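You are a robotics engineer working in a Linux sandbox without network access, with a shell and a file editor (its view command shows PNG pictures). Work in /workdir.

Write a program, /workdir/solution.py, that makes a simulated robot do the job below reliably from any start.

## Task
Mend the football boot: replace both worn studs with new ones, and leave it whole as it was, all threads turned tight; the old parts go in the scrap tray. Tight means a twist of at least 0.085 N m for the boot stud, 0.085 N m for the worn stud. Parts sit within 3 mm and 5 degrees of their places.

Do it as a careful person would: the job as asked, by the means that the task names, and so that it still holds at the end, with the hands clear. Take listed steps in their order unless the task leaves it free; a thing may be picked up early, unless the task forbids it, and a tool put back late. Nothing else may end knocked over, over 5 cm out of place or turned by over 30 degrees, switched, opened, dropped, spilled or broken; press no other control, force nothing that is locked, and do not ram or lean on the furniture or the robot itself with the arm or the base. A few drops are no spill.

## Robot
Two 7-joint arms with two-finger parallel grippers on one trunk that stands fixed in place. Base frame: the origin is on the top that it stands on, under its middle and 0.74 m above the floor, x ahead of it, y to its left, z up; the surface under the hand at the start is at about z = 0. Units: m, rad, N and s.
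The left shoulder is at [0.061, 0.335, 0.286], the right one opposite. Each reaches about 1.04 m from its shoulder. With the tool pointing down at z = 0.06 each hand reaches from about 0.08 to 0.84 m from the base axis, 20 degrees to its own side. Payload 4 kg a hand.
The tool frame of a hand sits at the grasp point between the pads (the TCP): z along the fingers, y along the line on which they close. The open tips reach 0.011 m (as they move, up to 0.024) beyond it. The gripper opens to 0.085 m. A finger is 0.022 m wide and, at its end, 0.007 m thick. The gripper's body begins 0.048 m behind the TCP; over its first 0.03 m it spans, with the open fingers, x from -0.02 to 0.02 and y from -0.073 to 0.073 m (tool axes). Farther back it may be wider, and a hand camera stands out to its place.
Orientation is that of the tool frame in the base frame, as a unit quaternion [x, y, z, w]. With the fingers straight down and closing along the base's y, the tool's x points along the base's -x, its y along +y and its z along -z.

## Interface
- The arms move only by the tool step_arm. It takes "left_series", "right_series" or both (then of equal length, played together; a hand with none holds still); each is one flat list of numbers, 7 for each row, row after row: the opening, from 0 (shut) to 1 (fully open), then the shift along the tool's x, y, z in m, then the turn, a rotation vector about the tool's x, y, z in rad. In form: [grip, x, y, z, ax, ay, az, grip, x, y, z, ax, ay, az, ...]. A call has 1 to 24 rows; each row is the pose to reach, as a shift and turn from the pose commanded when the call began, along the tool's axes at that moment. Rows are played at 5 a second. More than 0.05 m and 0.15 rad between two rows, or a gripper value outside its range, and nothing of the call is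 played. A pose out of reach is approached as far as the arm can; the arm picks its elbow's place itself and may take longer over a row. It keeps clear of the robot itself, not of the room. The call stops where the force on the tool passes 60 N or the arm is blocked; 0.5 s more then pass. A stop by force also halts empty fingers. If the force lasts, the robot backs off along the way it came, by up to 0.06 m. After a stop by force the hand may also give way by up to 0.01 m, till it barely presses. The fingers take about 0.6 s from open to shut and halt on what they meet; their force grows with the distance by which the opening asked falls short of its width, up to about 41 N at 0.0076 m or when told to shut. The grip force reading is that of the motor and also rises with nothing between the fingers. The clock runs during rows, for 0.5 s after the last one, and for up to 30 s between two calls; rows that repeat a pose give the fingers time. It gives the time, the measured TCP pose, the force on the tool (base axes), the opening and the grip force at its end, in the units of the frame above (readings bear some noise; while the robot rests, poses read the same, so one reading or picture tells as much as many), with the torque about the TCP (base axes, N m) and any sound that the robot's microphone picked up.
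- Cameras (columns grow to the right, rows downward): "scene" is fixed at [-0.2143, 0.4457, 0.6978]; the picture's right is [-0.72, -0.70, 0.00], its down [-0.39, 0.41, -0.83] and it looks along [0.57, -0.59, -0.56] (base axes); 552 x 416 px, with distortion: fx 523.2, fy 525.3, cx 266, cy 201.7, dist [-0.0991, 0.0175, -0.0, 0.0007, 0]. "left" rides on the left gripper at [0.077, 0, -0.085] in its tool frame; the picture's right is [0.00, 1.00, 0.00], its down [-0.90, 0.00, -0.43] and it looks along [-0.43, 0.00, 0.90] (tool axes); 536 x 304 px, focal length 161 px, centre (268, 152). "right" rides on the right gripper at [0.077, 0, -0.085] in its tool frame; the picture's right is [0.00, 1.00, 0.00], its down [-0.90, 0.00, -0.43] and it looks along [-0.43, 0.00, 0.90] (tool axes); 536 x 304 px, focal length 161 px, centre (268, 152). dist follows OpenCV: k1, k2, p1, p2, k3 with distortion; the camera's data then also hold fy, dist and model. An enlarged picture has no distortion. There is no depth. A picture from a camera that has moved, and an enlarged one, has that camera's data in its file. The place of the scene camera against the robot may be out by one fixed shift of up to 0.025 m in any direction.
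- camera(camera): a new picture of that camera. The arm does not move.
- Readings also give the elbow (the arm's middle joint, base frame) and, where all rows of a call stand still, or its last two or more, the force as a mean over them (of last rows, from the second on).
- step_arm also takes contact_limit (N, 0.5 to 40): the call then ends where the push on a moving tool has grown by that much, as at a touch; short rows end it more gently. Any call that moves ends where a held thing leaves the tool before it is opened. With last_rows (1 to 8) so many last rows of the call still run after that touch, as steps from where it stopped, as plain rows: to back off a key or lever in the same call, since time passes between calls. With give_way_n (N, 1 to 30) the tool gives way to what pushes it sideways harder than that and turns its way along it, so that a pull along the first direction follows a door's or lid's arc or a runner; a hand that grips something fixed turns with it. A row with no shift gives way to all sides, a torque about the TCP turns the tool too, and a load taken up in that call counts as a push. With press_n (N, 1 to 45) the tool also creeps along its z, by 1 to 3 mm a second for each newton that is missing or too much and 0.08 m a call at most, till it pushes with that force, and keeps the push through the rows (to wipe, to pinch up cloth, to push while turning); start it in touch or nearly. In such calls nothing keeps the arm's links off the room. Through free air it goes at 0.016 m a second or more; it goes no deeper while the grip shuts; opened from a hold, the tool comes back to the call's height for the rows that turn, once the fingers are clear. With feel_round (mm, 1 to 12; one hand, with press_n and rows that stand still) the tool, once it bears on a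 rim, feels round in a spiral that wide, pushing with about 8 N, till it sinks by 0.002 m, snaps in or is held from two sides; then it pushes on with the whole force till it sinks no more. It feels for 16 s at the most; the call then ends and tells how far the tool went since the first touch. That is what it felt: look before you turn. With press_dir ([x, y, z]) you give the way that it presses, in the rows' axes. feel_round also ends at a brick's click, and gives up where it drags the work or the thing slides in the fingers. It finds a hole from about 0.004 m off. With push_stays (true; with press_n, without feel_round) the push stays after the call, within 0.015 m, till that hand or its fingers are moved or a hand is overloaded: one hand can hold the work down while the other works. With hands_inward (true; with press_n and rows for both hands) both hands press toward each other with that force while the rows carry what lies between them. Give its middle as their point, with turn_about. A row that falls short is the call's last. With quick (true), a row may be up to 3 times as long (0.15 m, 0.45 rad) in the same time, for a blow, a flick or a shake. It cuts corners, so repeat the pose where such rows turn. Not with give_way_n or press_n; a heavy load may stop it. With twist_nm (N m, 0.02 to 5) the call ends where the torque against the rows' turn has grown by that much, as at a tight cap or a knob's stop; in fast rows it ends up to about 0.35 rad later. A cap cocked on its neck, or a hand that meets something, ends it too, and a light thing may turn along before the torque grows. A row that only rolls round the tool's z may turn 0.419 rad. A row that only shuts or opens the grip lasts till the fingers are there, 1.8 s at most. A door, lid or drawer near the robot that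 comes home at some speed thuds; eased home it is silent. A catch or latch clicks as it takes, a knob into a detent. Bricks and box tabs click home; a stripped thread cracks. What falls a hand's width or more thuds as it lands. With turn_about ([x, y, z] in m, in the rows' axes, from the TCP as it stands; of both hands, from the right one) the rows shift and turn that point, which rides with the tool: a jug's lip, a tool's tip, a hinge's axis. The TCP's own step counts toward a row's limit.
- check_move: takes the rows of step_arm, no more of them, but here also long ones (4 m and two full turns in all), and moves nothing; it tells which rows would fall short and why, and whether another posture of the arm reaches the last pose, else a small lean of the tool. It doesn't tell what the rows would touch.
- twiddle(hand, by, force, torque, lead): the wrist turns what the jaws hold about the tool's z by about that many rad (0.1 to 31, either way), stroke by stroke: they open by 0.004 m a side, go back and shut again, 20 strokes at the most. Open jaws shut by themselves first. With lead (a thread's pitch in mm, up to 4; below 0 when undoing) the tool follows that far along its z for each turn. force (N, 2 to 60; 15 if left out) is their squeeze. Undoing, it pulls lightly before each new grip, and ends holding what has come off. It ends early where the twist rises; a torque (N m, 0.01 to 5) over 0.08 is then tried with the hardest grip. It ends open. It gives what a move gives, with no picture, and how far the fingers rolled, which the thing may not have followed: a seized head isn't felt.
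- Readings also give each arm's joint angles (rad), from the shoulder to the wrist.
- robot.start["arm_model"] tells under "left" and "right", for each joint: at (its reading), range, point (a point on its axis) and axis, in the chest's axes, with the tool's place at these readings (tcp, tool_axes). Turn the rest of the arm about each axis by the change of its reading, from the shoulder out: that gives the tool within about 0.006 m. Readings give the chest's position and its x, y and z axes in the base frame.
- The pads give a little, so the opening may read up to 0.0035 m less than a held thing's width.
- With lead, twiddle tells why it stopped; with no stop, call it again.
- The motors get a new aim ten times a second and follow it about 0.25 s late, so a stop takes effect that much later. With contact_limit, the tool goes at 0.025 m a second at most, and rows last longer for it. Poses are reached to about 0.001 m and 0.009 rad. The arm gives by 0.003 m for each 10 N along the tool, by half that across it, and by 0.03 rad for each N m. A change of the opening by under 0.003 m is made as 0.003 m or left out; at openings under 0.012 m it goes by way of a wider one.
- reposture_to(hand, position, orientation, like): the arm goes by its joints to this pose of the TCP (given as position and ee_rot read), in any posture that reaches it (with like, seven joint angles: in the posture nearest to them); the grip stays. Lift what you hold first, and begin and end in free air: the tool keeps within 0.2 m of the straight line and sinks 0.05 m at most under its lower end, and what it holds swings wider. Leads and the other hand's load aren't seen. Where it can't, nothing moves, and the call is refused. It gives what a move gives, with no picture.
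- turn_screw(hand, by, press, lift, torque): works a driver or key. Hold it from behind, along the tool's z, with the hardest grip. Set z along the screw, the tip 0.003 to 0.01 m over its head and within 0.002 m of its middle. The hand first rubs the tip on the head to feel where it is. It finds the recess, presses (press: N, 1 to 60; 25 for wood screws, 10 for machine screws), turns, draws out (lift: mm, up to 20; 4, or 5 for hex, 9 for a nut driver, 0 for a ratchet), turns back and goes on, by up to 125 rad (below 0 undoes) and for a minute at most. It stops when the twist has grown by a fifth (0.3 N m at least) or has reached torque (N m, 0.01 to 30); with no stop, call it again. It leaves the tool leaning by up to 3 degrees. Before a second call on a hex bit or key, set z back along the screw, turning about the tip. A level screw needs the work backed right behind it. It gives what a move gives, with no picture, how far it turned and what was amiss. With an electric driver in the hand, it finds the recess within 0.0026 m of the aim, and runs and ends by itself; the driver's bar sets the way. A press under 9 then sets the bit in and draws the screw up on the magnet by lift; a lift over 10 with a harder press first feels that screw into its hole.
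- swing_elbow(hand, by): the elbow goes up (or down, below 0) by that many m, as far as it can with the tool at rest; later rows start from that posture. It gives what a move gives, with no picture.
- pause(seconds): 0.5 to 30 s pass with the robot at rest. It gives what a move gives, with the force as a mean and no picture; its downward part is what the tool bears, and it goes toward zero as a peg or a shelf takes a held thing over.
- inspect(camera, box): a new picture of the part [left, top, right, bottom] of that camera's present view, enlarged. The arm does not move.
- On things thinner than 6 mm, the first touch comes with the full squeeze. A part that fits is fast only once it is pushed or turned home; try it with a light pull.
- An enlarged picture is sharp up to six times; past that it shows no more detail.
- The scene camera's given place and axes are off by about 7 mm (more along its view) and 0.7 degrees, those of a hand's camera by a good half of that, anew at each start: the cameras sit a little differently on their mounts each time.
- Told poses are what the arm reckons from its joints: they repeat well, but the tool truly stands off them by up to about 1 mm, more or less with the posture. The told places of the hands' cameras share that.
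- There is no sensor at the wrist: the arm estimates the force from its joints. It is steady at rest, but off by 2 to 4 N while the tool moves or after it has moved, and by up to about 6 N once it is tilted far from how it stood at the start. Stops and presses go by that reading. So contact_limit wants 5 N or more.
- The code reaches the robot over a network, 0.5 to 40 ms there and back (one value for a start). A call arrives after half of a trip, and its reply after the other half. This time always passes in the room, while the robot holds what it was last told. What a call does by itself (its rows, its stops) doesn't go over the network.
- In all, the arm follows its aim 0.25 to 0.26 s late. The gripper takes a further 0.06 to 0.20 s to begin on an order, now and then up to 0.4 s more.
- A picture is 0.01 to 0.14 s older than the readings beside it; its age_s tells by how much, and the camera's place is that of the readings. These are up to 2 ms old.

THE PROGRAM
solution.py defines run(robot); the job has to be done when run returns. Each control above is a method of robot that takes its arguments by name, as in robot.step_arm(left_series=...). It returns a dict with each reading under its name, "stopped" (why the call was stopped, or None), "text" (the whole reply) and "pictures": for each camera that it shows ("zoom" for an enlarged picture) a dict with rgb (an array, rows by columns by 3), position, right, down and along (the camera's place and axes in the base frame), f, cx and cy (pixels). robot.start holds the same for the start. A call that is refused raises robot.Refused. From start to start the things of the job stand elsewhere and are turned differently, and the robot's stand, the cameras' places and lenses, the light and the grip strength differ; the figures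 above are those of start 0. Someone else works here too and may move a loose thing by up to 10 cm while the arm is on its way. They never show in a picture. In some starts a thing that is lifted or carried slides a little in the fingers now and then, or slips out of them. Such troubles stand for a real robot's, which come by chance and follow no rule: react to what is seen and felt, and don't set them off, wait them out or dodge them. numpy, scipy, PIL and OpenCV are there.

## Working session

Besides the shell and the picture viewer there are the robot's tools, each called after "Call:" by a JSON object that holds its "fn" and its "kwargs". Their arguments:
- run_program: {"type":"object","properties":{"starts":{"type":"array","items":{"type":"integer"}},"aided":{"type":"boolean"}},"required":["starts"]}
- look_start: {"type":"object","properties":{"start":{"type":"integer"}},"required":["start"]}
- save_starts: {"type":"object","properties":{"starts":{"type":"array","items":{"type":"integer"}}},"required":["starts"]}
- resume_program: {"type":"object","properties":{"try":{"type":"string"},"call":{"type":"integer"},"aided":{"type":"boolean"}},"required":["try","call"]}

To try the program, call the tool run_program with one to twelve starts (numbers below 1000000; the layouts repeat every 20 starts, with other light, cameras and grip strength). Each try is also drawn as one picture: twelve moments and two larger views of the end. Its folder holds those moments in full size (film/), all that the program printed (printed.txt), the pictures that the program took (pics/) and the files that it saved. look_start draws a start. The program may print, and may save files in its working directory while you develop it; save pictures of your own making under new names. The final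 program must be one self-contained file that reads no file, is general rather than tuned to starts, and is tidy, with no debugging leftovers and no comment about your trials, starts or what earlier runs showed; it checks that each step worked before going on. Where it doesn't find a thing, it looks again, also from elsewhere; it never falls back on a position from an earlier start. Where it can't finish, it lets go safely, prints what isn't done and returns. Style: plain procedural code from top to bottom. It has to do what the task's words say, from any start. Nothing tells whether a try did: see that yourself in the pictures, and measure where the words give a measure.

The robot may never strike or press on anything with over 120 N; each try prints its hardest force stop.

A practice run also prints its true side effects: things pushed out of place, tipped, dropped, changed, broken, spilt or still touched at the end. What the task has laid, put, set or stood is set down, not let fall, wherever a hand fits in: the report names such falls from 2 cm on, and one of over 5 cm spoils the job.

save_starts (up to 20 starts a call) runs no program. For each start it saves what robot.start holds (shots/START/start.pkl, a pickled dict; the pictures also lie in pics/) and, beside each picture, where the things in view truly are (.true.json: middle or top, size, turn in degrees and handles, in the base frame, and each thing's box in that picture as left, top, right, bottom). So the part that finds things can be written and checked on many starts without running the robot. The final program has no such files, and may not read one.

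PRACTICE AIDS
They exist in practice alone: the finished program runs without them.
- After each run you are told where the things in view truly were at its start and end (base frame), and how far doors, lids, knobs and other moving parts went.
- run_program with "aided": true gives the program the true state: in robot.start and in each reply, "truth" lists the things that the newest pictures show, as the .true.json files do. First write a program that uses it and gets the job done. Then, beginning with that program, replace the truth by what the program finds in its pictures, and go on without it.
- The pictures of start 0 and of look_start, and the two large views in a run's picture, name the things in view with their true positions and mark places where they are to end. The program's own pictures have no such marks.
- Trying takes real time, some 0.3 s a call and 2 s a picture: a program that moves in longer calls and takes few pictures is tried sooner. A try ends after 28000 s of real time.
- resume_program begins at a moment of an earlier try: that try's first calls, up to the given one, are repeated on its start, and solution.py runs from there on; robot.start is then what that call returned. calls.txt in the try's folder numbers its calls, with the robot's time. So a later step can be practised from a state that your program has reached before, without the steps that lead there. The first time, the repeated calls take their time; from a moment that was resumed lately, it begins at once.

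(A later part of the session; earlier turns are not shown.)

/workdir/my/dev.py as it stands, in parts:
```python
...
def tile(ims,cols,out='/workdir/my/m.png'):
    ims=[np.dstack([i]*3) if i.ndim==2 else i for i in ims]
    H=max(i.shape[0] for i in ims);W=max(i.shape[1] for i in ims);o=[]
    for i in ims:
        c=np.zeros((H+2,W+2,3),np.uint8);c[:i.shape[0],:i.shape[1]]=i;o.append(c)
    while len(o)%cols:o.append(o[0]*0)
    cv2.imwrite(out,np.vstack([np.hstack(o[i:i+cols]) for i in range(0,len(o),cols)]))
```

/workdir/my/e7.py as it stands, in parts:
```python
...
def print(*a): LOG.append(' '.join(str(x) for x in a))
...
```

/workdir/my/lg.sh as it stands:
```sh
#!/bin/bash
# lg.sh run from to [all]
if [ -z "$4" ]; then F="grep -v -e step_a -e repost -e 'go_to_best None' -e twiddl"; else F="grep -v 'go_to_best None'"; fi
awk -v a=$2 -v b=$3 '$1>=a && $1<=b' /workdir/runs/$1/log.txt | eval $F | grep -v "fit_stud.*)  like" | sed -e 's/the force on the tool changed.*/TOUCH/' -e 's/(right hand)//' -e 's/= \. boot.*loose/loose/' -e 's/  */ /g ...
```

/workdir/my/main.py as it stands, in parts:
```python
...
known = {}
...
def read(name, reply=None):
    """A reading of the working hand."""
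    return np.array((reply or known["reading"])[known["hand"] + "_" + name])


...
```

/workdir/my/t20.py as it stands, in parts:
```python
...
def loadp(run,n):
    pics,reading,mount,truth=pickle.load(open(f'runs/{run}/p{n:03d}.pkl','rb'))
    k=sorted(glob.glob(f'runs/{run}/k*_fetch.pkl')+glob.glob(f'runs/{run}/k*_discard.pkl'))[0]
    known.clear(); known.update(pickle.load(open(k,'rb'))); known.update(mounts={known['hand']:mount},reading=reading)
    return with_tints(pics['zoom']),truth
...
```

```bash
cd /workdir; cat my/sl.sh; cat my/mk.sh; cat my/tail.py; ls runs/030_start73 runs/030_start73/pics | head -60; grep -n "^[0-9]* [0-9]* *[<>] \(fetch\|secure\|take\|drag\|renew\|discard\|survey\|note_studs\)" runs/030_start73/log.txt | cut -c1-200 | head -150
```

```text
#!/bin/bash
W=${W:-150} /workdir/my/lg.sh $1 $2 $3 $4 | grep -v -e "> survey" -e "> pinch" -e "take = None" -e "> lay" -e "> fetch" -e "renew = " -e "> tighten" -e "> grip_on" -e "grip_on = True" | sed -e 's/< go_to_best.*= [0-9]* of [0-9]*/G/' -e 's/< fit_stud \(new\|worn\) \[[^]]*\] = /F/' -e 's/ like.*//'
#!/bin/bash
cd /workdir; cat my/main.py my/tail.py "$@" > solution.py; python -m py_compile solution.py && echo built


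# ================================================================ dev
import time as _time, pickle as _pickle, traceback as _tb, os as _os
np.set_printoptions(precision=4, suppress=True, linewidth=200)
_D = {"n": 0, "t": 0, "truth": [], "depth": 0}
def _log(*a):
    with open("log.txt", "a") as f:
        print("%3d %4.0f" % (_D["n"], _D["t"]), " " * _D["depth"], *a, file=f)
def _short(x):
    if isinstance(x, np.ndarray) and x.shape == (4, 4):
        return "P(%s h%.0f l%.0f)" % (" ".join("%.1f" % v for v in x[:3, 3] * 1000), np.degrees(pointing(x)), np.degrees(np.arcsin(np.clip(-x[2, 2], -1, 1))))
    if isinstance(x, np.ndarray) and x.size <= 7:
        return "[" + " ".join("%.4f" % v for v in x.ravel()) + "]"
    if isinstance(x, (tuple, list)) and len(x) < 3:
        return "(" + ",".join(_short(v) for v in x) + ")"
    if isinstance(x, (float, np.floating)):
        return "%.3f" % x
    if isinstance(x, (str, bool, int, np.integer, np.bool_)) or x is None:
        return str(x)
    return "."
class _Proxy:
    def __init__(self, robot):
        self._r, self.start, self.Refused = robot, robot.start, robot.Refused
    def __getattr__(self, name):
        def call(**kw):
            try:
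                r = getattr(self._r, name)(**kw)
            except self.Refused as e:
                _log("REFUSED", name, str(e)[:60], np.round(read("joint angles"), 2), "->", np.round(kw.get("like", 0), 2)); raise
            _D["n"] += 1
            if r.get("truth"): _D["truth"] = r["truth"]
            if "right_position" in r:
                _D["t"] = r["time"]
                _log("-", name[:6], " ".join("%.1f" % (v * 1000) for v in r[known["hand"]+"_position"]), "g%.1f" % (r[known["hand"]+"_finger_gap"] * 1000), "F", r[known["hand"]+"_force"],
                     r.get("fingers rolled", ""), "OFF %s %s" % (np.round(kw["like"], 2), np.round(read("joint angles", r), 2)) if "like" in kw and abs(read("joint angles", r) - kw["like"]).max() > 0.15 else "", (r["stopped"] or "")[:110], *[f"{k}={v}" for k, v in r.items() if "sound" in k or "heard" in k])
            if r.get("pictures") and _os.environ.get("KEEP", "1"):
                _pickle.dump((r["pictures"], known["reading"], known.get("mount"), r.get("truth")), open("p%03d.pkl" % _D["n"], "wb"))
            return r
        return call
def _truth_near(p):
    T = _D["truth"]; T = T["things"] if isinstance(T, dict) else T
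    c = [t for t in T if "centre" in t and "stud" in t["name"] and np.linalg.norm(np.array(t["centre"]) - p) < 0.02]
    return " ".join("TRUE %s %s y%s t%s" % (t["name"][:4], t["centre"], t.get("yaw"), t.get("tilt")) for t in c)
def _wrap(name, enter=True):
    f = globals()[name]
    def g(*a, **k):
        if enter:
            _log(">", name, *map(_short, a))
            _pickle.dump({k_: v for k_, v in known.items() if k_ != "robot"}, open("k%03d_%s.pkl" % (_D["n"], name), "wb"))
        _D["depth"] += 1; t0 = _time.time()
        try:
            r = f(*a, **k)
        finally:
            _D["depth"] -= 1
        extra = ""
        if name == "fit_stud": extra = _truth_near(r[0][:3, 3]) + " like %.2f %.2f" % tuple(likeness_at(a[0], r[0][:3, 3], q) for q in ("new", "worn"))
        if name == "go_to_best" and r is not None: extra = "of %d room %.0f tool %s q %s" % (len(a[0]), rate(a[0][r:r + 1], a[1])[0][0] * 1000, _short(a[0][r, -1]), np.round(read("joint angles"), 1))
        if name == "pinch" and holding(): extra = "held " + _short(known["held"])
        if name in ("survey", "refine_mount"): extra = " ".join("%s %s" % (n, _short(p)) for n, p in known["places"].items()) + " mount " + _short(known["mount"]) + " loose " + " ".join(_short(s) for v in known["loose"].values() for s in v)
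        _log("<", name, *([] if enter else map(_short, a[1:3])), "=", _short(r), extra)
        return r
    globals()[name] = g
for _n in ("survey", "take", "lay_in_the_open", "fetch", "grip_on", "unscrew", "scrap", "discard", "start_thread", "tighten", "renew", "refine_mount", "pinch", "drag"): _wrap(_n)
for _n in ("fit_stud", "go_to_best"): _wrap(_n, False)
_run = run
def run(robot):
    _pickle.dump(robot.start, open("start.pkl", "wb"))
    try:
        _run(_Proxy(robot))
    except Exception:
        _log(_tb.format_exc()); raise
runs/030_start73:
calls.txt
film
film.png
k002_survey.pkl
k010_refine_mount.pkl
k021_discard.pkl
k021_grip_on.pkl
k027_unscrew.pkl
k033_grip_on.pkl
k040_unscrew.pkl
k042_scrap.pkl
k056_discard.pkl
k056_grip_on.pkl
k061_unscrew.pkl
k065_scrap.pkl
k077_fetch.pkl
k077_renew.pkl
k077_survey.pkl
k091_take.pkl
k101_take.pkl
k108_pinch.pkl
k113_lay_in_the_open.pkl
k120_take.pkl
k125_pinch.pkl
k130_lay_in_the_open.pkl
k137_take.pkl
k142_pinch.pkl
k147_lay_in_the_open.pkl
k155_take.pkl
k157_take.pkl
k162_pinch.pkl
k167_lay_in_the_open.pkl
k174_take.pkl
k179_pinch.pkl
k184_lay_in_the_open.pkl
k193_take.pkl
k200_pinch.pkl
k205_start_thread.pkl
k215_grip_on.pkl
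k220_tighten.pkl
k224_fetch.pkl
k224_renew.pkl
k224_survey.pkl
k238_take.pkl
k248_survey.pkl
k261_take.pkl
k266_take.pkl
k268_take.pkl
k270_drag.pkl
k271_take.pkl
k274_take.pkl
k276_take.pkl
k283_survey.pkl
k309_take.pkl
k314_take.pkl
k321_survey.pkl
k348_take.pkl
k358_take.pkl
k362_pinch.pkl
346:248 1005    < take = None 
347:248 1005    > survey . new 0.025
361:261 1026    < survey = . boot [0.3000 0.0000 0.0000] tray [0.3160 0.1980 0.0000] holder [0.2860 -0.2140 1.5708] chart [0.5800 -0.1020 1.4137] mount [-0.0022 0.0031 0.0028 0.0033 -0.0043 0.0011] lo
362:261 1026    > take P(245.5 -122.5 8.0 h174 l-0) new
369:266 1039    < take = P(247.1 -122.6 8.0 h174 l-0) 
370:266 1039    > take P(247.1 -122.6 8.0 h174 l-0) new
374:268 1042    < take = P(246.7 -122.7 8.0 h170 l-0) 
375:268 1042    > take P(246.7 -122.7 8.0 h170 l-0) new
379:270 1044    < take = P(247.3 -122.5 8.0 h174 l-0) 
380:270 1044    > drag P(247.3 -122.5 8.0 h174 l-0)
383:271 1047    < drag = False 
384:271 1047    > take P(247.3 -122.5 8.0 h174 l-0) new
389:274 1051    < take = P(246.8 -122.9 8.0 h170 l-0) 
390:274 1051    > take P(246.8 -122.9 8.0 h170 l-0) new
394:276 1054    < take = P(247.3 -122.4 8.0 h174 l-0) 
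395:276 1054    > take P(247.3 -122.4 8.0 h174 l-0) new
404:283 1066    < take = None 
405:283 1066    > survey . new 0.120
432:309 1096    < survey = . boot [0.3000 0.0000 0.0000] tray [0.3160 0.1980 0.0000] holder [0.2860 -0.2140 1.5708] chart [0.5800 -0.1000 1.4137] mount [-0.0022 0.0031 0.0028 0.0033 -0.0043 0.0011] lo
433:309 1096    > take P(245.9 -122.8 8.0 h172 l-0) new
440:314 1112    < take = P(247.4 -122.6 8.0 h174 l-0) 
441:314 1112    > take P(247.4 -122.6 8.0 h174 l-0) new
450:321 1124    < take = None 
451:321 1124    > survey . new 0.120
479:348 1153    < survey = . boot [0.3000 0.0000 0.0000] tray [0.3160 0.1980 0.0000] holder [0.2860 -0.2140 1.5708] chart [0.5800 -0.1020 1.4137] mount [-0.0022 0.0031 0.0028 0.0033 -0.0043 0.0011] lo
480:348 1153    > take P(245.5 -122.5 8.0 h172 l-0) new
492:358 1178    < take = None 
493:358 1178    > take P(534.5 17.2 97.0 h110 l12) new
507:368 1199    < take = P(534.5 17.2 97.0 h110 l12) 
508:368 1199    > take P(534.5 17.2 97.0 h110 l12) new
522:378 1226    < take = P(534.5 17.2 97.0 h110 l12) 
523:378 1226    > take P(534.5 17.2 97.0 h110 l12) new
536:387 1244    < take = P(534.5 17.2 97.0 h110 l12) 
537:387 1244    > drag P(534.5 17.2 97.0 h110 l12)
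539:388 1246    < drag = False 
540:388 1246    > take P(534.5 17.2 97.0 h110 l12) new
555:399 1275    < take = P(534.5 17.2 97.0 h110 l12) 
556:399 1275    > take P(534.5 17.2 97.0 h110 l12) new
569:408 1293    < take = P(534.5 17.2 97.0 h110 l12) 
570:408 1293    > take P(534.5 17.2 97.0 h110 l12) new
584:418 1321    < take = P(534.5 17.2 97.0 h110 l12) 
585:418 1321    > survey . new 0.025
600:432 1352    < survey = . boot [0.3000 0.0000 0.0000] tray [0.3160 0.1980 0.0000] holder [0.2860 -0.2140 1.5708] chart [0.5800 -0.1000 1.4137] mount [-0.0022 0.0031 0.0028 0.0033 -0.0043 0.0011] lo
601:432 1352    > take P(245.6 -122.5 8.0 h172 l-0) new
613:442 1376    < take = None 
614:442 1376    > survey . new 0.025
628:455 1397    < survey = . boot [0.3000 0.0000 0.0000] tray [0.3160 0.1980 0.0000] holder [0.2860 -0.2140 1.5708] chart [0.5800 -0.1020 1.4137] mount [-0.0022 0.0031 0.0028 0.0033 -0.0043 0.0011] lo
629:455 1397    > take P(245.2 -122.5 8.0 h172 l-0) new
641:465 1419    < take = None 
642:465 1419    > survey . new 0.120
669:491 1449    < survey = . boot [0.3000 0.0000 0.0000] tray [0.3160 0.1980 0.0000] holder [0.2860 -0.2140 1.5708] chart [0.5800 -0.1000 1.4137] mount [-0.0022 0.0031 0.0028 0.0033 -0.0043 0.0011] lo
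670:491 1449    > take P(245.9 -122.5 8.0 h172 l-0) new
677:496 1466    < take = P(247.4 -122.6 8.0 h174 l-0) 
678:496 1466    > take P(247.4 -122.6 8.0 h174 l-0) new
687:503 1478    < take = None 
688:503 1478    > survey . new 0.120
716:530 1505    < survey = . boot [0.3000 0.0000 0.0000] tray [0.3160 0.1980 0.0000] holder [0.2840 -0.2160 1.5970] chart [0.5800 -0.1020 1.4137] mount [-0.0022 0.0031 0.0028 0.0033 -0.0043 0.0011] lo
717:530 1505    > take P(245.2 -122.5 8.0 h172 l-0) new
724:535 1520    < take = P(247.1 -122.6 8.0 h174 l-0) 
725:535 1520    > take P(247.1 -122.6 8.0 h174 l-0) new
734:542 1532    < take = None 
735:542 1532    > take P(533.9 16.9 97.0 h110 l12) new
749:552 1554    < take = P(533.9 16.9 97.0 h110 l12) 
750:552 1554    > take P(533.9 16.9 97.0 h110 l12) new
764:562 1581    < take = P(533.9 16.9 97.0 h110 l12) 
765:562 1581    > take P(533.9 16.9 97.0 h110 l12) new
778:571 1599    < take = P(533.9 16.9 97.0 h110 l12) 
779:571 1599    > drag P(533.9 16.9 97.0 h110 l12)
781:572 1600    < drag = False 
782:572 1600    > take P(533.9 16.9 97.0 h110 l12) new
797:583 1630    < take = P(533.9 16.9 97.0 h110 l12) 
798:583 1630    > take P(533.9 16.9 97.0 h110 l12) new
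811:592 1647    < take = P(533.9 16.9 97.0 h110 l12) 
812:592 1647    > take P(533.9 16.9 97.0 h110 l12) new
826:602 1675    < take = P(533.9 16.9 97.0 h110 l12) 
827:602 1675    > survey . new 0.025
841:615 1706    < survey = . boot [0.3000 0.0000 0.0000] tray [0.3160 0.1980 0.0000] holder [0.2860 -0.2140 1.5708] chart [0.5800 -0.1000 1.4137] mount [-0.0022 0.0031 0.0028 0.0033 -0.0043 0.0011] lo
842:615 1706    > take P(245.9 -122.8 8.0 h172 l-0) new
849:620 1721    < take = P(247.4 -122.6 8.0 h174 l-0) 
850:620 1721    > take P(247.4 -122.6 8.0 h174 l-0) new
854:622 1724    < take = P(247.3 -123.0 8.0 h170 l-0) 
855:622 1724    > take P(247.3 -123.0 8.0 h170 l-0) new
864:629 1736    < take = None 
865:629 1736    > survey . new 0.025
879:642 1758    < survey = . boot [0.3000 0.0000 0.0000] tray [0.3160 0.1980 0.0000] holder [0.2840 -0.2160 1.5970] chart [0.5800 -0.1020 1.4137] mount [-0.0022 0.0031 0.0028 0.0033 -0.0043 0.0011] lo
880:642 1758    > take P(245.2 -122.8 8.0 h172 l-0) new
892:652 1781    < take = None 
893:652 1781    > survey . new 0.120
920:678 1813    < survey = . boot [0.3000 0.0000 0.0000] tray [0.3160 0.1980 0.0000] holder [0.2860 -0.2140 1.5708] chart [0.5800 -0.1000 1.4137] mount [-0.0022 0.0031 0.0028 0.0033 -0.0043 0.0011] lo
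921:678 1813    > take P(245.6 -122.8 8.0 h172 l-0) new
933:688 1841    < take = None 
934:688 1841    > survey . new 0.120
962:715 1870    < survey = . boot [0.3000 0.0000 0.0000] tray [0.3160 0.1980 0.0000] holder [0.2840 -0.2160 1.5970] chart [0.5800 -0.1020 1.4137] mount [-0.0022 0.0031 0.0028 0.0033 -0.0043 0.0011] lo
963:715 1870    > take P(245.6 -122.4 8.0 h174 l-0) new
970:720 1886    < take = P(247.2 -122.9 8.0 h170 l-0) 
971:720 1886    > take P(247.2 -122.9 8.0 h170 l-0) new
980:727 1899    < take = None 
981:727 1899    > take P(534.9 17.2 97.0 h110 l12) new
995:737 1922    < take = P(534.9 17.2 97.0 h110 l12) 
996:737 1922    > take P(534.9 17.2 97.0 h110 l12) new
1010:747 1950    < take = P(534.9 17.2 97.0 h110 l12) 
1011:747 1950    > take P(534.9 17.2 97.0 h110 l12) new
1024:756 1969    < take = P(534.9 17.2 97.0 h110 l12) 
1025:756 1969    > drag P(534.9 17.2 97.0 h110 l12)
1027:757 1970    < drag = False 
1028:757 1970    > take P(534.9 17.2 97.0 h110 l12) new
1043:768 2000    < take = P(534.9 17.2 97.0 h110 l12) 
1044:768 2000    > take P(534.9 17.2 97.0 h110 l12) new
1057:777 2018    < take = P(534.9 17.2 97.0 h110 l12) 
1058:777 2018    > take P(534.9 17.2 97.0 h110 l12) new
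1072:787 2046    < take = P(534.9 17.2 97.0 h110 l12) 
```

```bash
cd /workdir; sed -n 318,405p runs/030_start73/log.txt | cut -c1-230; sed -n 433,450p runs/030_start73/log.txt | cut -c1-230; sed -n 480,500p runs/030_start73/log.txt | cut -c1-230
```

```text
224  953    > survey . new 0.025
225  962      - repost 230.1 -79.9 340.0 g28.0 F [-1.3, 1.9, -0.1]   
225  962     < go_to_best None = 0 of 1 room 133 tool P(230.0 -80.0 340.0 h-0 l85) q [ 1.1 -0.1  0.   1.8  0.1  1.3  2.1]
226  964     - step_a 230.2 -79.9 339.9 g85.3 F [-1.5, 1.7, -0.2]   
228  964     < fit_stud new [0.2500 -0.1220 0.0080] = (P(245.5 -122.5 8.0 h172 l-0),0.654) TRUE boot [0.25, -0.122, 0.008] y81.0 t90 like 0.89 0.03
229  970      - repost 249.9 100.1 339.7 g85.3 F [-1.9, 0.7, -0.7]   
229  970     < go_to_best None = 0 of 1 room 121 tool P(250.0 100.0 340.0 h-80 l82) q [1.2 0.5 0.  1.1 0.1 1.6 0.5]
231  970     < fit_stud new [0.2560 0.0720 0.0240] = (P(253.6 73.9 24.0 h-92 l-0),0.312)  like 0.99 0.04
232  975      - repost 370.0 -59.9 340.5 g85.3 F [-0.1, 2.2, -1.9]   
232  975     < go_to_best None = 0 of 1 room 157 tool P(370.0 -60.0 340.0 h-180 l80) q [ 0.6  0.3 -0.   1.4 -0.1  1.6 -0.6]
234  975     < fit_stud new [0.3460 0.0800 0.0240] = (P(350.0 80.4 24.0 h116 l-54),0.242)  like 0.99 0.04
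235  975     < fit_stud new [0.3460 0.0520 0.0240] = (P(351.0 61.3 24.0 h114 l-54),0.265)  like 0.98 0.06
236  975     < fit_stud new [0.3460 0.0300 0.0240] = (P(338.9 34.9 24.0 h-150 l-90),0.199)  like 0.93 0.08
237  981      - repost 280.3 -270.4 340.0 g85.3 F [-0.6, 1.0, 0.0]   
237  981     < go_to_best None = 0 of 1 room 122 tool P(280.0 -270.0 340.0 h100 l85) q [ 0.2 -0.2  0.   1.9 -0.1  1.4 -1.5]
238  981    < survey = . boot [0.3000 0.0000 0.0000] tray [0.3160 0.1980 0.0000] holder [0.2860 -0.2140 1.5708] chart [0.5800 -0.1000 1.4137] mount [-0.0022 0.0031 0.0028 0.0033 -0.0043 0.0011] loose P(245.5 -122.5 8.0 h172 l-0) P
238  981    > take P(245.5 -122.5 8.0 h172 l-0) new
239  985     - step_a 280.5 -270.2 339.9 g28.0 F [-0.9, 0.9, -1.2]   
240  990      - repost 286.6 -197.7 251.1 g28.0 F [-1.5, 0.6, -0.6]   
241  994      - repost 190.7 -64.2 186.4 g28.0 F [0.0, 1.5, -0.3]   
242  995      - repost 193.4 -104.6 114.2 g28.0 F [-0.8, 1.3, 1.4]   
242  995     < go_to_best [0.2455 -0.1225 0.0080] . = 3370 of 3456 room 7 tool P(240.5 -120.5 27.3 h-18 l60) q [ 1.6  0.4 -0.   2.4  0.8  0.7  0.5]
243  995     < fit_stud new [0.2455 -0.1225 0.0080] = (P(247.1 -122.6 8.0 h172 l-0),0.731) TRUE boot [0.25, -0.122, 0.008] y81.0 t90 like 0.54 0.10
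244  997     - step_a 193.9 -105.7 113.9 g28.0 F [-1.0, 1.1, 1.2]   
245 1000     - step_a 228.8 -115.8 53.5 g28.0 F [-2.2, 0.9, 0.1]   
246 1000     < fit_stud new [0.2471 -0.1226 0.0080] = (P(247.4 -122.4 8.0 h172 l-0),0.734) TRUE boot [0.25, -0.122, 0.008] y81.0 t90 like 0.33 0.07
247 1002     - step_a 226.0 -115.0 59.1 g28.0 F [-1.9, 1.2, 0.2]   
248 1005     - step_a 194.1 -105.2 113.8 g28.0 F [-1.8, 0.6, -1.5]   
248 1005    < take = None 
248 1005    > survey . new 0.025
249 1009      - repost 200.1 -200.3 320.0 g28.0 F [-1.5, 2.4, -1.5]   
249 1009     < go_to_best None = 0 of 1 room 81 tool P(200.0 -200.0 320.0 h-20 l80) q [ 1.  -0.3 -0.   2.1  0.2  1.3  1.7]
250 1011     - step_a 200.2 -200.3 319.9 g85.3 F [-1.5, 2.3, -1.5]   
252 1011     < fit_stud new [0.2480 -0.1240 0.0080] = (P(245.5 -122.5 8.0 h174 l-0),0.599) TRUE boot [0.25, -0.122, 0.008] y81.0 t90 like 0.82 0.03
253 1014      - repost 253.7 -7.8 363.2 g85.3 F [-2.6, 0.8, -1.8]   
254 1016      - repost 269.7 180.0 319.7 g85.3 F [-1.6, 1.2, -0.7]   
254 1016     < go_to_best None = 0 of 1 room 87 tool P(270.0 180.0 320.0 h-50 l90) q [ 1.2  0.6  0.   1.  -0.   1.6  1.1]
256 1016     < fit_stud new [0.2560 0.0340 0.0240] = (P(253.9 25.9 24.0 h72 l12),0.349)  like 0.99 0.04
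257 1022      - repost 400.2 39.9 329.9 g85.3 F [-2.1, 2.6, -0.8]   
257 1022     < go_to_best None = 0 of 1 room 167 tool P(400.0 40.0 330.0 h-160 l90) q [ 0.8  0.5  0.   1.2  0.   1.5 -0.5]
259 1022     < fit_stud new [0.3480 0.0840 0.0240] = (P(351.9 74.6 24.0 h-112 l-54),0.261)  like 0.99 0.05
260 1026      - repost 359.9 -329.5 319.9 g85.3 F [-0.3, 1.0, -1.2]   
260 1026     < go_to_best None = 0 of 1 room 148 tool P(360.0 -330.0 320.0 h125 l78) q [-0.1  0.1  0.1  1.7 -0.2  1.5 -0.8]
261 1026    < survey = . boot [0.3000 0.0000 0.0000] tray [0.3160 0.1980 0.0000] holder [0.2860 -0.2140 1.5708] chart [0.5800 -0.1020 1.4137] mount [-0.0022 0.0031 0.0028 0.0033 -0.0043 0.0011] loose P(245.5 -122.5 8.0 h174 l-0) P
261 1026    > take P(245.5 -122.5 8.0 h174 l-0) new
262 1031     - step_a 360.1 -329.4 319.6 g28.0 F [-0.3, 0.8, -1.0]   
263 1035      - repost 320.3 -200.2 238.5 g28.0 F [-1.1, -0.4, -0.5]   
264 1038      - repost 193.3 -55.4 190.2 g28.0 F [-0.9, 0.8, -1.2]   
265 1039      - repost 194.0 -96.3 114.1 g28.0 F [-1.9, 3.2, 0.8]   
265 1039     < go_to_best [0.2455 -0.1225 0.0080] . = 3275 of 3456 room 3 tool P(239.0 -118.4 27.3 h-26 l60) q [ 1.5  0.4 -0.   2.3  0.7  0.8  0.5]
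266 1039     < fit_stud new [0.2455 -0.1225 0.0080] = (P(247.1 -122.6 8.0 h174 l-0),0.710) TRUE boot [0.25, -0.122, 0.008] y81.0 t90 like 0.53 0.12
266 1039    < take = P(247.1 -122.6 8.0 h174 l-0) 
266 1039    > take P(247.1 -122.6 8.0 h174 l-0) new
267 1042      - repost 195.9 -96.4 114.4 g28.0 F [-2.3, 1.3, -0.7]   
267 1042     < go_to_best [0.2471 -0.1226 0.0080] . = 3275 of 3456 room 1 tool P(240.6 -118.5 27.3 h-26 l60) q [ 1.5  0.4 -0.   2.3  0.7  0.8  0.5]
268 1042     < fit_stud new [0.2471 -0.1226 0.0080] = (P(246.7 -122.7 8.0 h170 l-0),0.724) TRUE boot [0.25, -0.122, 0.008] y81.0 t90 like 0.52 0.13
268 1042    < take = P(246.7 -122.7 8.0 h170 l-0) 
268 1042    > take P(246.7 -122.7 8.0 h170 l-0) new
269 1044      - repost 194.5 -103.3 113.9 g28.0 F [-0.2, 1.3, 0.8]   
269 1044     < go_to_best [0.2467 -0.1227 0.0080] . = 3370 of 3456 room 5 tool P(241.8 -120.5 27.3 h-20 l60) q [ 1.6  0.4 -0.1  2.4  0.8  0.8  0.5]
270 1044     < fit_stud new [0.2467 -0.1227 0.0080] = (P(247.3 -122.5 8.0 h174 l-0),0.716) TRUE boot [0.25, -0.122, 0.008] y81.0 t90 like 0.54 0.11
270 1044    < take = P(247.3 -122.5 8.0 h174 l-0) 
270 1044    > drag P(247.3 -122.5 8.0 h174 l-0)
271 1047     - step_a 194.6 -103.2 113.9 g0.0 F [-0.4, 1.3, 0.9]   
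271 1047     < go_to_best [0.2473 -0.1225 0.0080] . = None 
271 1047    < drag = False 
271 1047    > take P(247.3 -122.5 8.0 h174 l-0) new
272 1049     - step_a 194.6 -103.3 113.9 g28.0 F [-0.4, 1.4, 0.7]   
273 1051      - repost 196.0 -96.8 114.1 g28.0 F [-1.4, -0.3, 0.4]   
273 1051     < go_to_best [0.2473 -0.1225 0.0080] . = 3275 of 3456 room 1 tool P(240.8 -118.4 27.3 h-26 l60) q [ 1.5  0.4 -0.1  2.3  0.7  0.8  0.5]
274 1051     < fit_stud new [0.2473 -0.1225 0.0080] = (P(246.8 -122.9 8.0 h170 l-0),0.729) TRUE boot [0.25, -0.122, 0.008] y81.0 t90 like 0.56 0.13
274 1051    < take = P(246.8 -122.9 8.0 h170 l-0) 
274 1051    > take P(246.8 -122.9 8.0 h170 l-0) new
275 1054      - repost 195.3 -103.2 113.7 g28.0 F [-2.0, 1.5, -0.4]   
275 1054     < go_to_best [0.2468 -0.1229 0.0080] . = 3370 of 3456 room 5 tool P(241.9 -120.7 27.3 h-20 l60) q [ 1.6  0.4 -0.1  2.4  0.8  0.8  0.5]
276 1054     < fit_stud new [0.2468 -0.1229 0.0080] = (P(247.3 -122.4 8.0 h174 l-0),0.715) TRUE boot [0.25, -0.122, 0.008] y81.0 t90 like 0.57 0.11
276 1054    < take = P(247.3 -122.4 8.0 h174 l-0) 
276 1054    > take P(247.3 -122.4 8.0 h174 l-0) new
277 1056      - repost 195.7 -96.0 114.2 g28.0 F [-1.8, -0.4, 0.4]   
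277 1056     < go_to_best [0.2473 -0.1224 0.0080] . = 3275 of 3456 room 1 tool P(240.8 -118.3 27.3 h-26 l60) q [ 1.5  0.4 -0.1  2.3  0.7  0.8  0.5]
278 1056     < fit_stud new [0.2473 -0.1224 0.0080] = (P(246.8 -122.5 8.0 h172 l-0),0.723) TRUE boot [0.25, -0.122, 0.008] y81.0 t90 like 0.50 0.13
279 1058     - step_a 196.6 -95.4 114.1 g28.0 F [-0.3, -0.2, -1.9]   
280 1061     - step_a 226.8 -111.1 52.6 g28.0 F [-2.7, 0.0, 0.8]   
281 1061     < fit_stud new [0.2468 -0.1225 0.0080] = (P(247.0 -122.6 8.0 h172 l-0),0.743) TRUE boot [0.25, -0.122, 0.008] y81.0 t90 like 0.42 0.10
282 1063     - step_a 225.2 -110.0 60.2 g28.0 F [-2.3, 0.5, -1.5]   
283 1066     - step_a 196.5 -94.6 113.5 g28.0 F [-0.4, 0.1, -1.6]   
283 1066    < take = None 
283 1066    > survey . new 0.120
309 1096    > take P(245.9 -122.8 8.0 h172 l-0) new
310 1102     - step_a 280.1 -270.1 340.6 g27.6 F [-1.6, 1.7, -0.3]   
311 1107      - repost 287.3 -198.4 251.4 g27.6 F [-2.5, 0.2, -1.6]  OFF [ 0.88 -0.06  0.    2.16  0.34  1.07 -0.5 ] [ 0.72 -0.05 -0.14  2.15  0.34  1.07 -0.48] 
312 1111      - repost 191.2 -64.3 186.6 g27.6 F [-0.9, -0.8, 0.1]   
313 1112      - repost 193.9 -105.4 114.2 g27.6 F [-1.2, 0.9, 0.9]   
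313 1112     < go_to_best [0.2459 -0.1228 0.0080] . = 3370 of 3456 room 7 tool P(240.9 -120.8 27.3 h-18 l60) q [ 1.6  0.4 -0.1  2.4  0.8  0.7  0.5]
314 1112     < fit_stud new [0.2459 -0.1228 0.0080] = (P(247.4 -122.6 8.0 h174 l-0),0.702) TRUE boot [0.25, -0.122, 0.008] y81.0 t90 like 0.58 0.10
314 1112    < take = P(247.4 -122.6 8.0 h174 l-0) 
314 1112    > take P(247.4 -122.6 8.0 h174 l-0) new
315 1115      - repost 196.5 -95.9 114.3 g27.6 F [-1.8, 0.4, -0.1]   
315 1115     < go_to_best [0.2474 -0.1226 0.0080] . = 3275 of 3456 room 1 tool P(240.9 -118.5 27.3 h-26 l60) q [ 1.5  0.4 -0.1  2.3  0.7  0.8  0.5]
316 1115     < fit_stud new [0.2474 -0.1226 0.0080] = (P(247.0 -122.4 8.0 h174 l-0),0.710) TRUE boot [0.25, -0.122, 0.008] y81.0 t90 like 0.53 0.13
317 1116     - step_a 195.3 -97.2 113.1 g27.6 F [-2.1, 0.8, 0.3]   
318 1120     - step_a 226.8 -112.5 53.5 g27.6 F [-2.6, 0.7, 1.4]   
319 1120     < fit_stud new [0.2470 -0.1224 0.0080] = (P(247.2 -122.8 8.0 h172 l-0),0.733) TRUE boot [0.25, -0.122, 0.008] y81.0 t90 like 0.40 0.09
320 1121     - step_a 224.9 -110.9 60.3 g27.6 F [-2.7, 0.3, -0.8]   
321 1124     - step_a 195.4 -95.4 113.3 g27.6 F [-2.2, 0.6, -1.1]   
321 1124    < take = None 
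348 1153    > take P(245.5 -122.5 8.0 h172 l-0) new
349 1160     - step_a 360.2 -329.8 320.4 g28.4 F [-1.2, 1.8, -1.5]   
350 1164      - repost 319.9 -209.6 235.5 g28.4 F [-1.7, -0.6, -1.3]   
351 1167      - repost 191.2 -64.1 186.6 g28.4 F [0.4, -0.4, -0.4]   
352 1168      - repost 192.9 -105.7 114.1 g28.4 F [-1.9, 3.1, -0.6]   
352 1168     < go_to_best [0.2455 -0.1225 0.0080] . = 3370 of 3456 room 7 tool P(240.5 -120.5 27.3 h-18 l60) q [ 1.6  0.4 -0.   2.4  0.8  0.7  0.5]
353 1168     < fit_stud new [0.2455 -0.1225 0.0080] = (P(246.7 -122.6 8.0 h170 l-0),0.711) TRUE boot [0.25, -0.122, 0.008] y81.0 t90 like 0.57 0.10
354 1170     - step_a 195.4 -101.9 114.1 g28.4 F [-2.7, 0.1, -0.6]   
355 1173     - step_a 227.9 -116.1 52.7 g28.4 F [-0.5, 1.2, 0.2]   
356 1173     < fit_stud new [0.2467 -0.1226 0.0080] = (P(246.9 -122.7 8.0 h172 l-0),0.752) TRUE boot [0.25, -0.122, 0.008] y81.0 t90 like 0.36 0.08
357 1174     - step_a 225.9 -114.6 59.4 g28.4 F [-1.6, 0.9, -1.1]   
358 1178     - step_a 194.2 -103.6 113.5 g28.4 F [-1.1, 0.4, -1.3]   
358 1178    < take = None 
358 1178    > take P(534.5 17.2 97.0 h110 l12) new
359 1180      - repost 195.0 -62.3 189.0 g28.4 F [-2.1, 0.7, 0.0]   
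360 1182      - repost 447.1 30.8 178.4 g28.4 F [-1.6, 0.5, -0.7]   
360 1182     < go_to_best [0.5345 0.0172 0.0970] . = 577 of 3456 room -4 tool P(522.0 17.4 113.9 h-10 l40) q [ 1.2  0.6 -0.   1.9  1.2  0.9  0.8]
361 1183     - step_a 446.7 31.1 178.4 g28.4 F [-2.0, 2.0, -1.6]   
362 1186     - step_a 499.1 21.1 132.3 g28.4 F [-2.7, 0.4, 0.8]   
362 1186     > pinch P(522.0 17.4 113.9 h-10 l40) P(534.5 17.2 97.0 h110 l12)
363 1189      - step_a 518.8 18.0 118.9 g28.4 F [-1.2, 0.6, -0.3]   
```

```bash
cd /workdir; cat my/off.py; cat my/t20.py; cat my/t27.py; cat my/resume.py; cat my/x5.py
```

```text
exec(open('/workdir/my/dev.py').read()); exec(open('/workdir/my/main.py').read())
import time,types
def setup(L):
    d=pickle.load(open(f'/workdir/shots/{L}/start.pkl','rb')); T=TRUTH[L]
    known.clear(); known.update(hand="right",robot=types.SimpleNamespace(start=d),reading=dict(d),gap=WIDE,mount=np.zeros(6),places={n:np.array(T[n]) for n in THINGS},loose={'new':[],'worn':[]},failed=[],removed=0)
    known['sockets']=[on_thing("boot", x, y, SEATED) for x, y in SOCKETS]
    known['loose']['new']=[stud_at(np.array([t[0]+.002*np.cos(t[2]),t[1]+.002*np.sin(t[2]),LYING]),t[2]) for t in T['loose']]
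    return T
M=pickle.load(open('/workdir/my/mounts2.pk','rb'))
def setup_seen(s):
    T=setup(s%20); m=np.array(M[s]); known['mount']=np.array([*m[:3],0,0,m[5]]); return T
exec(open('my/off.py').read())
import sys,re
def loadp(run,n):
    pics,reading,mount,truth=pickle.load(open(f'runs/{run}/p{n:03d}.pkl','rb'))
    k=sorted(glob.glob(f'runs/{run}/k*_fetch.pkl')+glob.glob(f'runs/{run}/k*_discard.pkl'))[0]
    known.clear(); known.update(pickle.load(open(k,'rb'))); known.update(mounts={known['hand']:mount},reading=reading)
    return with_tints(pics['zoom']),truth
def true_studs(truth):
    T=truth['things'] if isinstance(truth,dict) else truth; o=[]
    for t in T:
        if 'centre' in t and t['name'] in('boot stud','worn stud'):
            lean=np.radians(t['tilt']-90); st=stud_at(np.array(t['centre']),np.radians(t['yaw']+90),lean)
            st[:3,3]-=st[:3,2]*(0.00235 if t['name']=='boot stud' else -0.00035); o.append(st)
    return o
def draw(view,stud,col,im,kind='new',z=1):
    eye=camera_pose(view)[0]-stud[:3,3]; p,d=stud_edges(STUD_PARTS[kind],eye@stud[:3,:3]/np.linalg.norm(eye))
    for u,v in project(view,p@stud[:3,:3].T+stud[:3,3]): cv2.circle(im,(int((u+.5)*z*16),int((v+.5)*z*16)),16,col,-1,cv2.LINE_AA,4)
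def nearof(run,n):
    for l in open(f'runs/{run}/log.txt'):
        m=re.match(r'\s*(\d+)\s+\d+\s+< fit_stud (\w+) \[(.*?)\]',l)
        if m and int(m[1])==n: return m[2],np.array(m[3].split(),float)
if __name__=='__main__':
  ims=[]
  for a in sys.argv[1:]:
    run,n=a.split(':'); n=int(n); view,truth=loadp(run,n); kind,near=nearof(run,n)
    att=combinations(np.radians(np.arange(0,360,10)),LEANS)
    st,sc=fit_stud(view,kind,near,stud_at(near,*att)[:,:3,:3],np.zeros(3))
    u,v=project(view,st[:3,3]); z=2
    im0=cv2.resize(view['rgb'][...,::-1],None,fx=z,fy=z,interpolation=cv2.INTER_CUBIC); im=im0.copy(); draw(view,st,(0,0,255),im,kind,z)
    x0=int(np.clip(u*z-150,0,im.shape[1]-300)); y0=int(np.clip(v*z-150,0,im.shape[0]-300))
    for i in(im0,im):
        c=i[y0:y0+300,x0:x0+300].copy(); cv2.putText(c,'%s %.2f'%(a[-8:],sc),(3,15),0,.5,(0,255,255),1); ims.append(c)
  tile(ims,6)
exec(open('my/off.py').read())
def hand_room(tool,target,gap=AJAR,parts=False):
    o=[]
    for balls, above in ((finger_balls(gap), target[2] - 0.007), (np.array(LINKS + HAND), -1)):
        middles = balls[:, :3] @ tool[:, :3, :3].transpose(0, 2, 1) + tool[:, None, :3, 3]
        o.append((distance_to_things(middles, above, target) - balls[:, 3]).min(1))
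    return np.array(o)
for L,k in ((11,0),(7,1),(3,0),(12,0),(12,1),(4,1)):
    T=setup(L); stud=known['loose']['new'].pop(k)
    poses,wish=grasps(stud,'new')
    hr=hand_room(poses,stud[:3,3]); h=hr.min(0)
    known['hand']='right'; sr,J=rate(approach(poses),stud[:3,3])
    P=PARKED_ARM[0]; PARKED_ARM[0]=(P[0],-P[1])+P[2:]
    known['hand']='left'; sl,_=rate(approach(poses),stud[:3,3]); known['hand']='right'; PARKED_ARM[0]=P
    print('L',L,np.round(stud[:3,3]*1e3),'hand-only best %.1f right %.1f left %.1f'%(h.max()*1e3,sr.max()*1e3,sl.max()*1e3))
    for name,sc in (('hand',h+.3*wish),('right',sr+.3*wish),('left',sl+.3*wish)):
        b=sc.argmax(); hd=np.linalg.inv(poses[b])@stud
        print('   ',name,'f%.1f h%.1f r%.1f l%.1f wish%.1f dir %.0f tilt %.0f acr %.0f'%(*hr[:,b]*1e3,sr[b]*1e3,sl[b]*1e3,wish[b]*1e3,np.degrees(np.arctan2(-poses[b,1,2],-poses[b,0,2])),np.degrees(np.arcsin(poses[b,2,0])),np.degrees(np.arcsin(min(1,abs(hd[1,2]))))),J[b].round(2))
def resume(robot, run, k):
    start = _pickle.load(open(f"/workdir/runs/{run}/start.pkl", "rb"))
    known.clear(); known.update(_pickle.load(open(f"/workdir/runs/{run}/{k}.pkl", "rb")))
    if "mounts" in known: known["mount"] = known.pop("mounts")["right"]
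    p = _Proxy(robot); p.start = start; known["robot"] = p
    act("pause", seconds=0.5)
def run(robot):
    resume(robot, "025_start71", "k168_renew")
    fetch("new", lambda stud: True)
```

```bash
cd /workdir; cat my/dev.py; python my/t20.py 030_start73:228 030_start73:243 030_start73:246 030_start73:281 030_start73:356; grep -n "fit_stud new \[0.53" runs/030_start73/log.txt | head -8 | cut -c1-200
```

```text
import pickle,glob,numpy as np,cv2
np.set_printoptions(precision=3, suppress=True, linewidth=170)
TRUTH=pickle.load(open('/workdir/my/truth.pk','rb'))
STARTS=[20]+list(range(41,60))
def raw(s,n): return pickle.load(open(f'/workdir/d2/{s}/{n}.pkl','rb'))[0]
def tile(ims,cols,out='/workdir/my/m.png'):
    ims=[np.dstack([i]*3) if i.ndim==2 else i for i in ims]
    H=max(i.shape[0] for i in ims);W=max(i.shape[1] for i in ims);o=[]
    for i in ims:
        c=np.zeros((H+2,W+2,3),np.uint8);c[:i.shape[0],:i.shape[1]]=i;o.append(c)
    while len(o)%cols:o.append(o[0]*0)
    cv2.imwrite(out,np.vstack([np.hstack(o[i:i+cols]) for i in range(0,len(o),cols)]))
```

```bash
cd /workdir; grep -n "fit_stud new \[0.5" runs/030_start73/log.txt | head -12 | cut -c1-200; python - <<'E'
exec(open('my/t20.py').read().split("if __name__")[0].replace("known.update(mounts={known['hand']:mount},reading=reading)","known.update(mount=mount,reading=reading)"))
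import subprocess
ns=[228,243,246,281,356]+[int(l.split()[0]) for l in open('runs/030_start73/log.txt') if 'fit_stud new [0.5' in l][:4]
ims=[]
for n in ns:
    v,t=loadp('030_start73',n); ims.append(v['rgb'][...,::-1])
print(ns,[i.shape for i in ims])
tile(ims,3)
E
```

```text
417:295 1082     < fit_stud new [0.5220 0.1180 0.0525] = (P(526.9 118.2 52.5 h80 l-0),0.296)  like 0.86 0.11
419:297 1082     < fit_stud new [0.5060 0.0100 0.0525] = (P(502.6 20.2 52.5 h162 l12),0.275)  like 0.93 0.08
456:326 1130     < fit_stud new [0.5180 -0.0280 0.0970] = (P(526.3 -22.7 97.0 h24 l-54),0.329)  like 0.96 0.06
457:327 1130     < fit_stud new [0.5180 0.1000 0.0525] = (P(506.4 91.6 52.5 h18 l-90),0.196)  like 0.88 0.10
458:328 1130     < fit_stud new [0.5260 0.0220 0.0970] = (P(534.5 17.2 97.0 h110 l12),0.456)  like 0.96 0.06
469:339 1146     < fit_stud new [0.5200 0.1100 0.0525] = (P(520.8 101.9 52.5 h-88 l-0),0.236)  like 0.88 0.10
475:345 1153     < fit_stud new [0.5160 0.0640 0.0525] = (P(515.9 56.2 52.5 h114 l-54),0.346)  like 0.89 0.10
654:477 1436     < fit_stud new [0.5220 0.1180 0.0525] = (P(511.6 120.9 52.5 h80 l-0),0.307)  like 0.87 0.10
657:480 1436     < fit_stud new [0.5060 0.0080 0.0525] = (P(502.5 2.6 52.5 h-42 l-0),0.240)  like 0.91 0.09
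693:508 1484     < fit_stud new [0.5180 -0.0280 0.0970] = (P(525.9 -22.8 97.0 h24 l-54),0.343)  like 0.96 0.06
694:509 1484     < fit_stud new [0.5180 0.1000 0.0525] = (P(512.2 94.2 52.5 h8 l-0),0.183)  like 0.89 0.10
695:510 1484     < fit_stud new [0.5260 0.0220 0.0970] = (P(533.9 16.9 97.0 h110 l12),0.450)  like 0.96 0.06
[228, 243, 246, 281, 356, 295, 297, 326, 327] [(304, 536, 3), (304, 536, 3), (304, 536, 3), (304, 536, 3), (304, 536, 3), (304, 536, 3), (304, 536, 3), (304, 536, 3), (304, 536, 3)]
```

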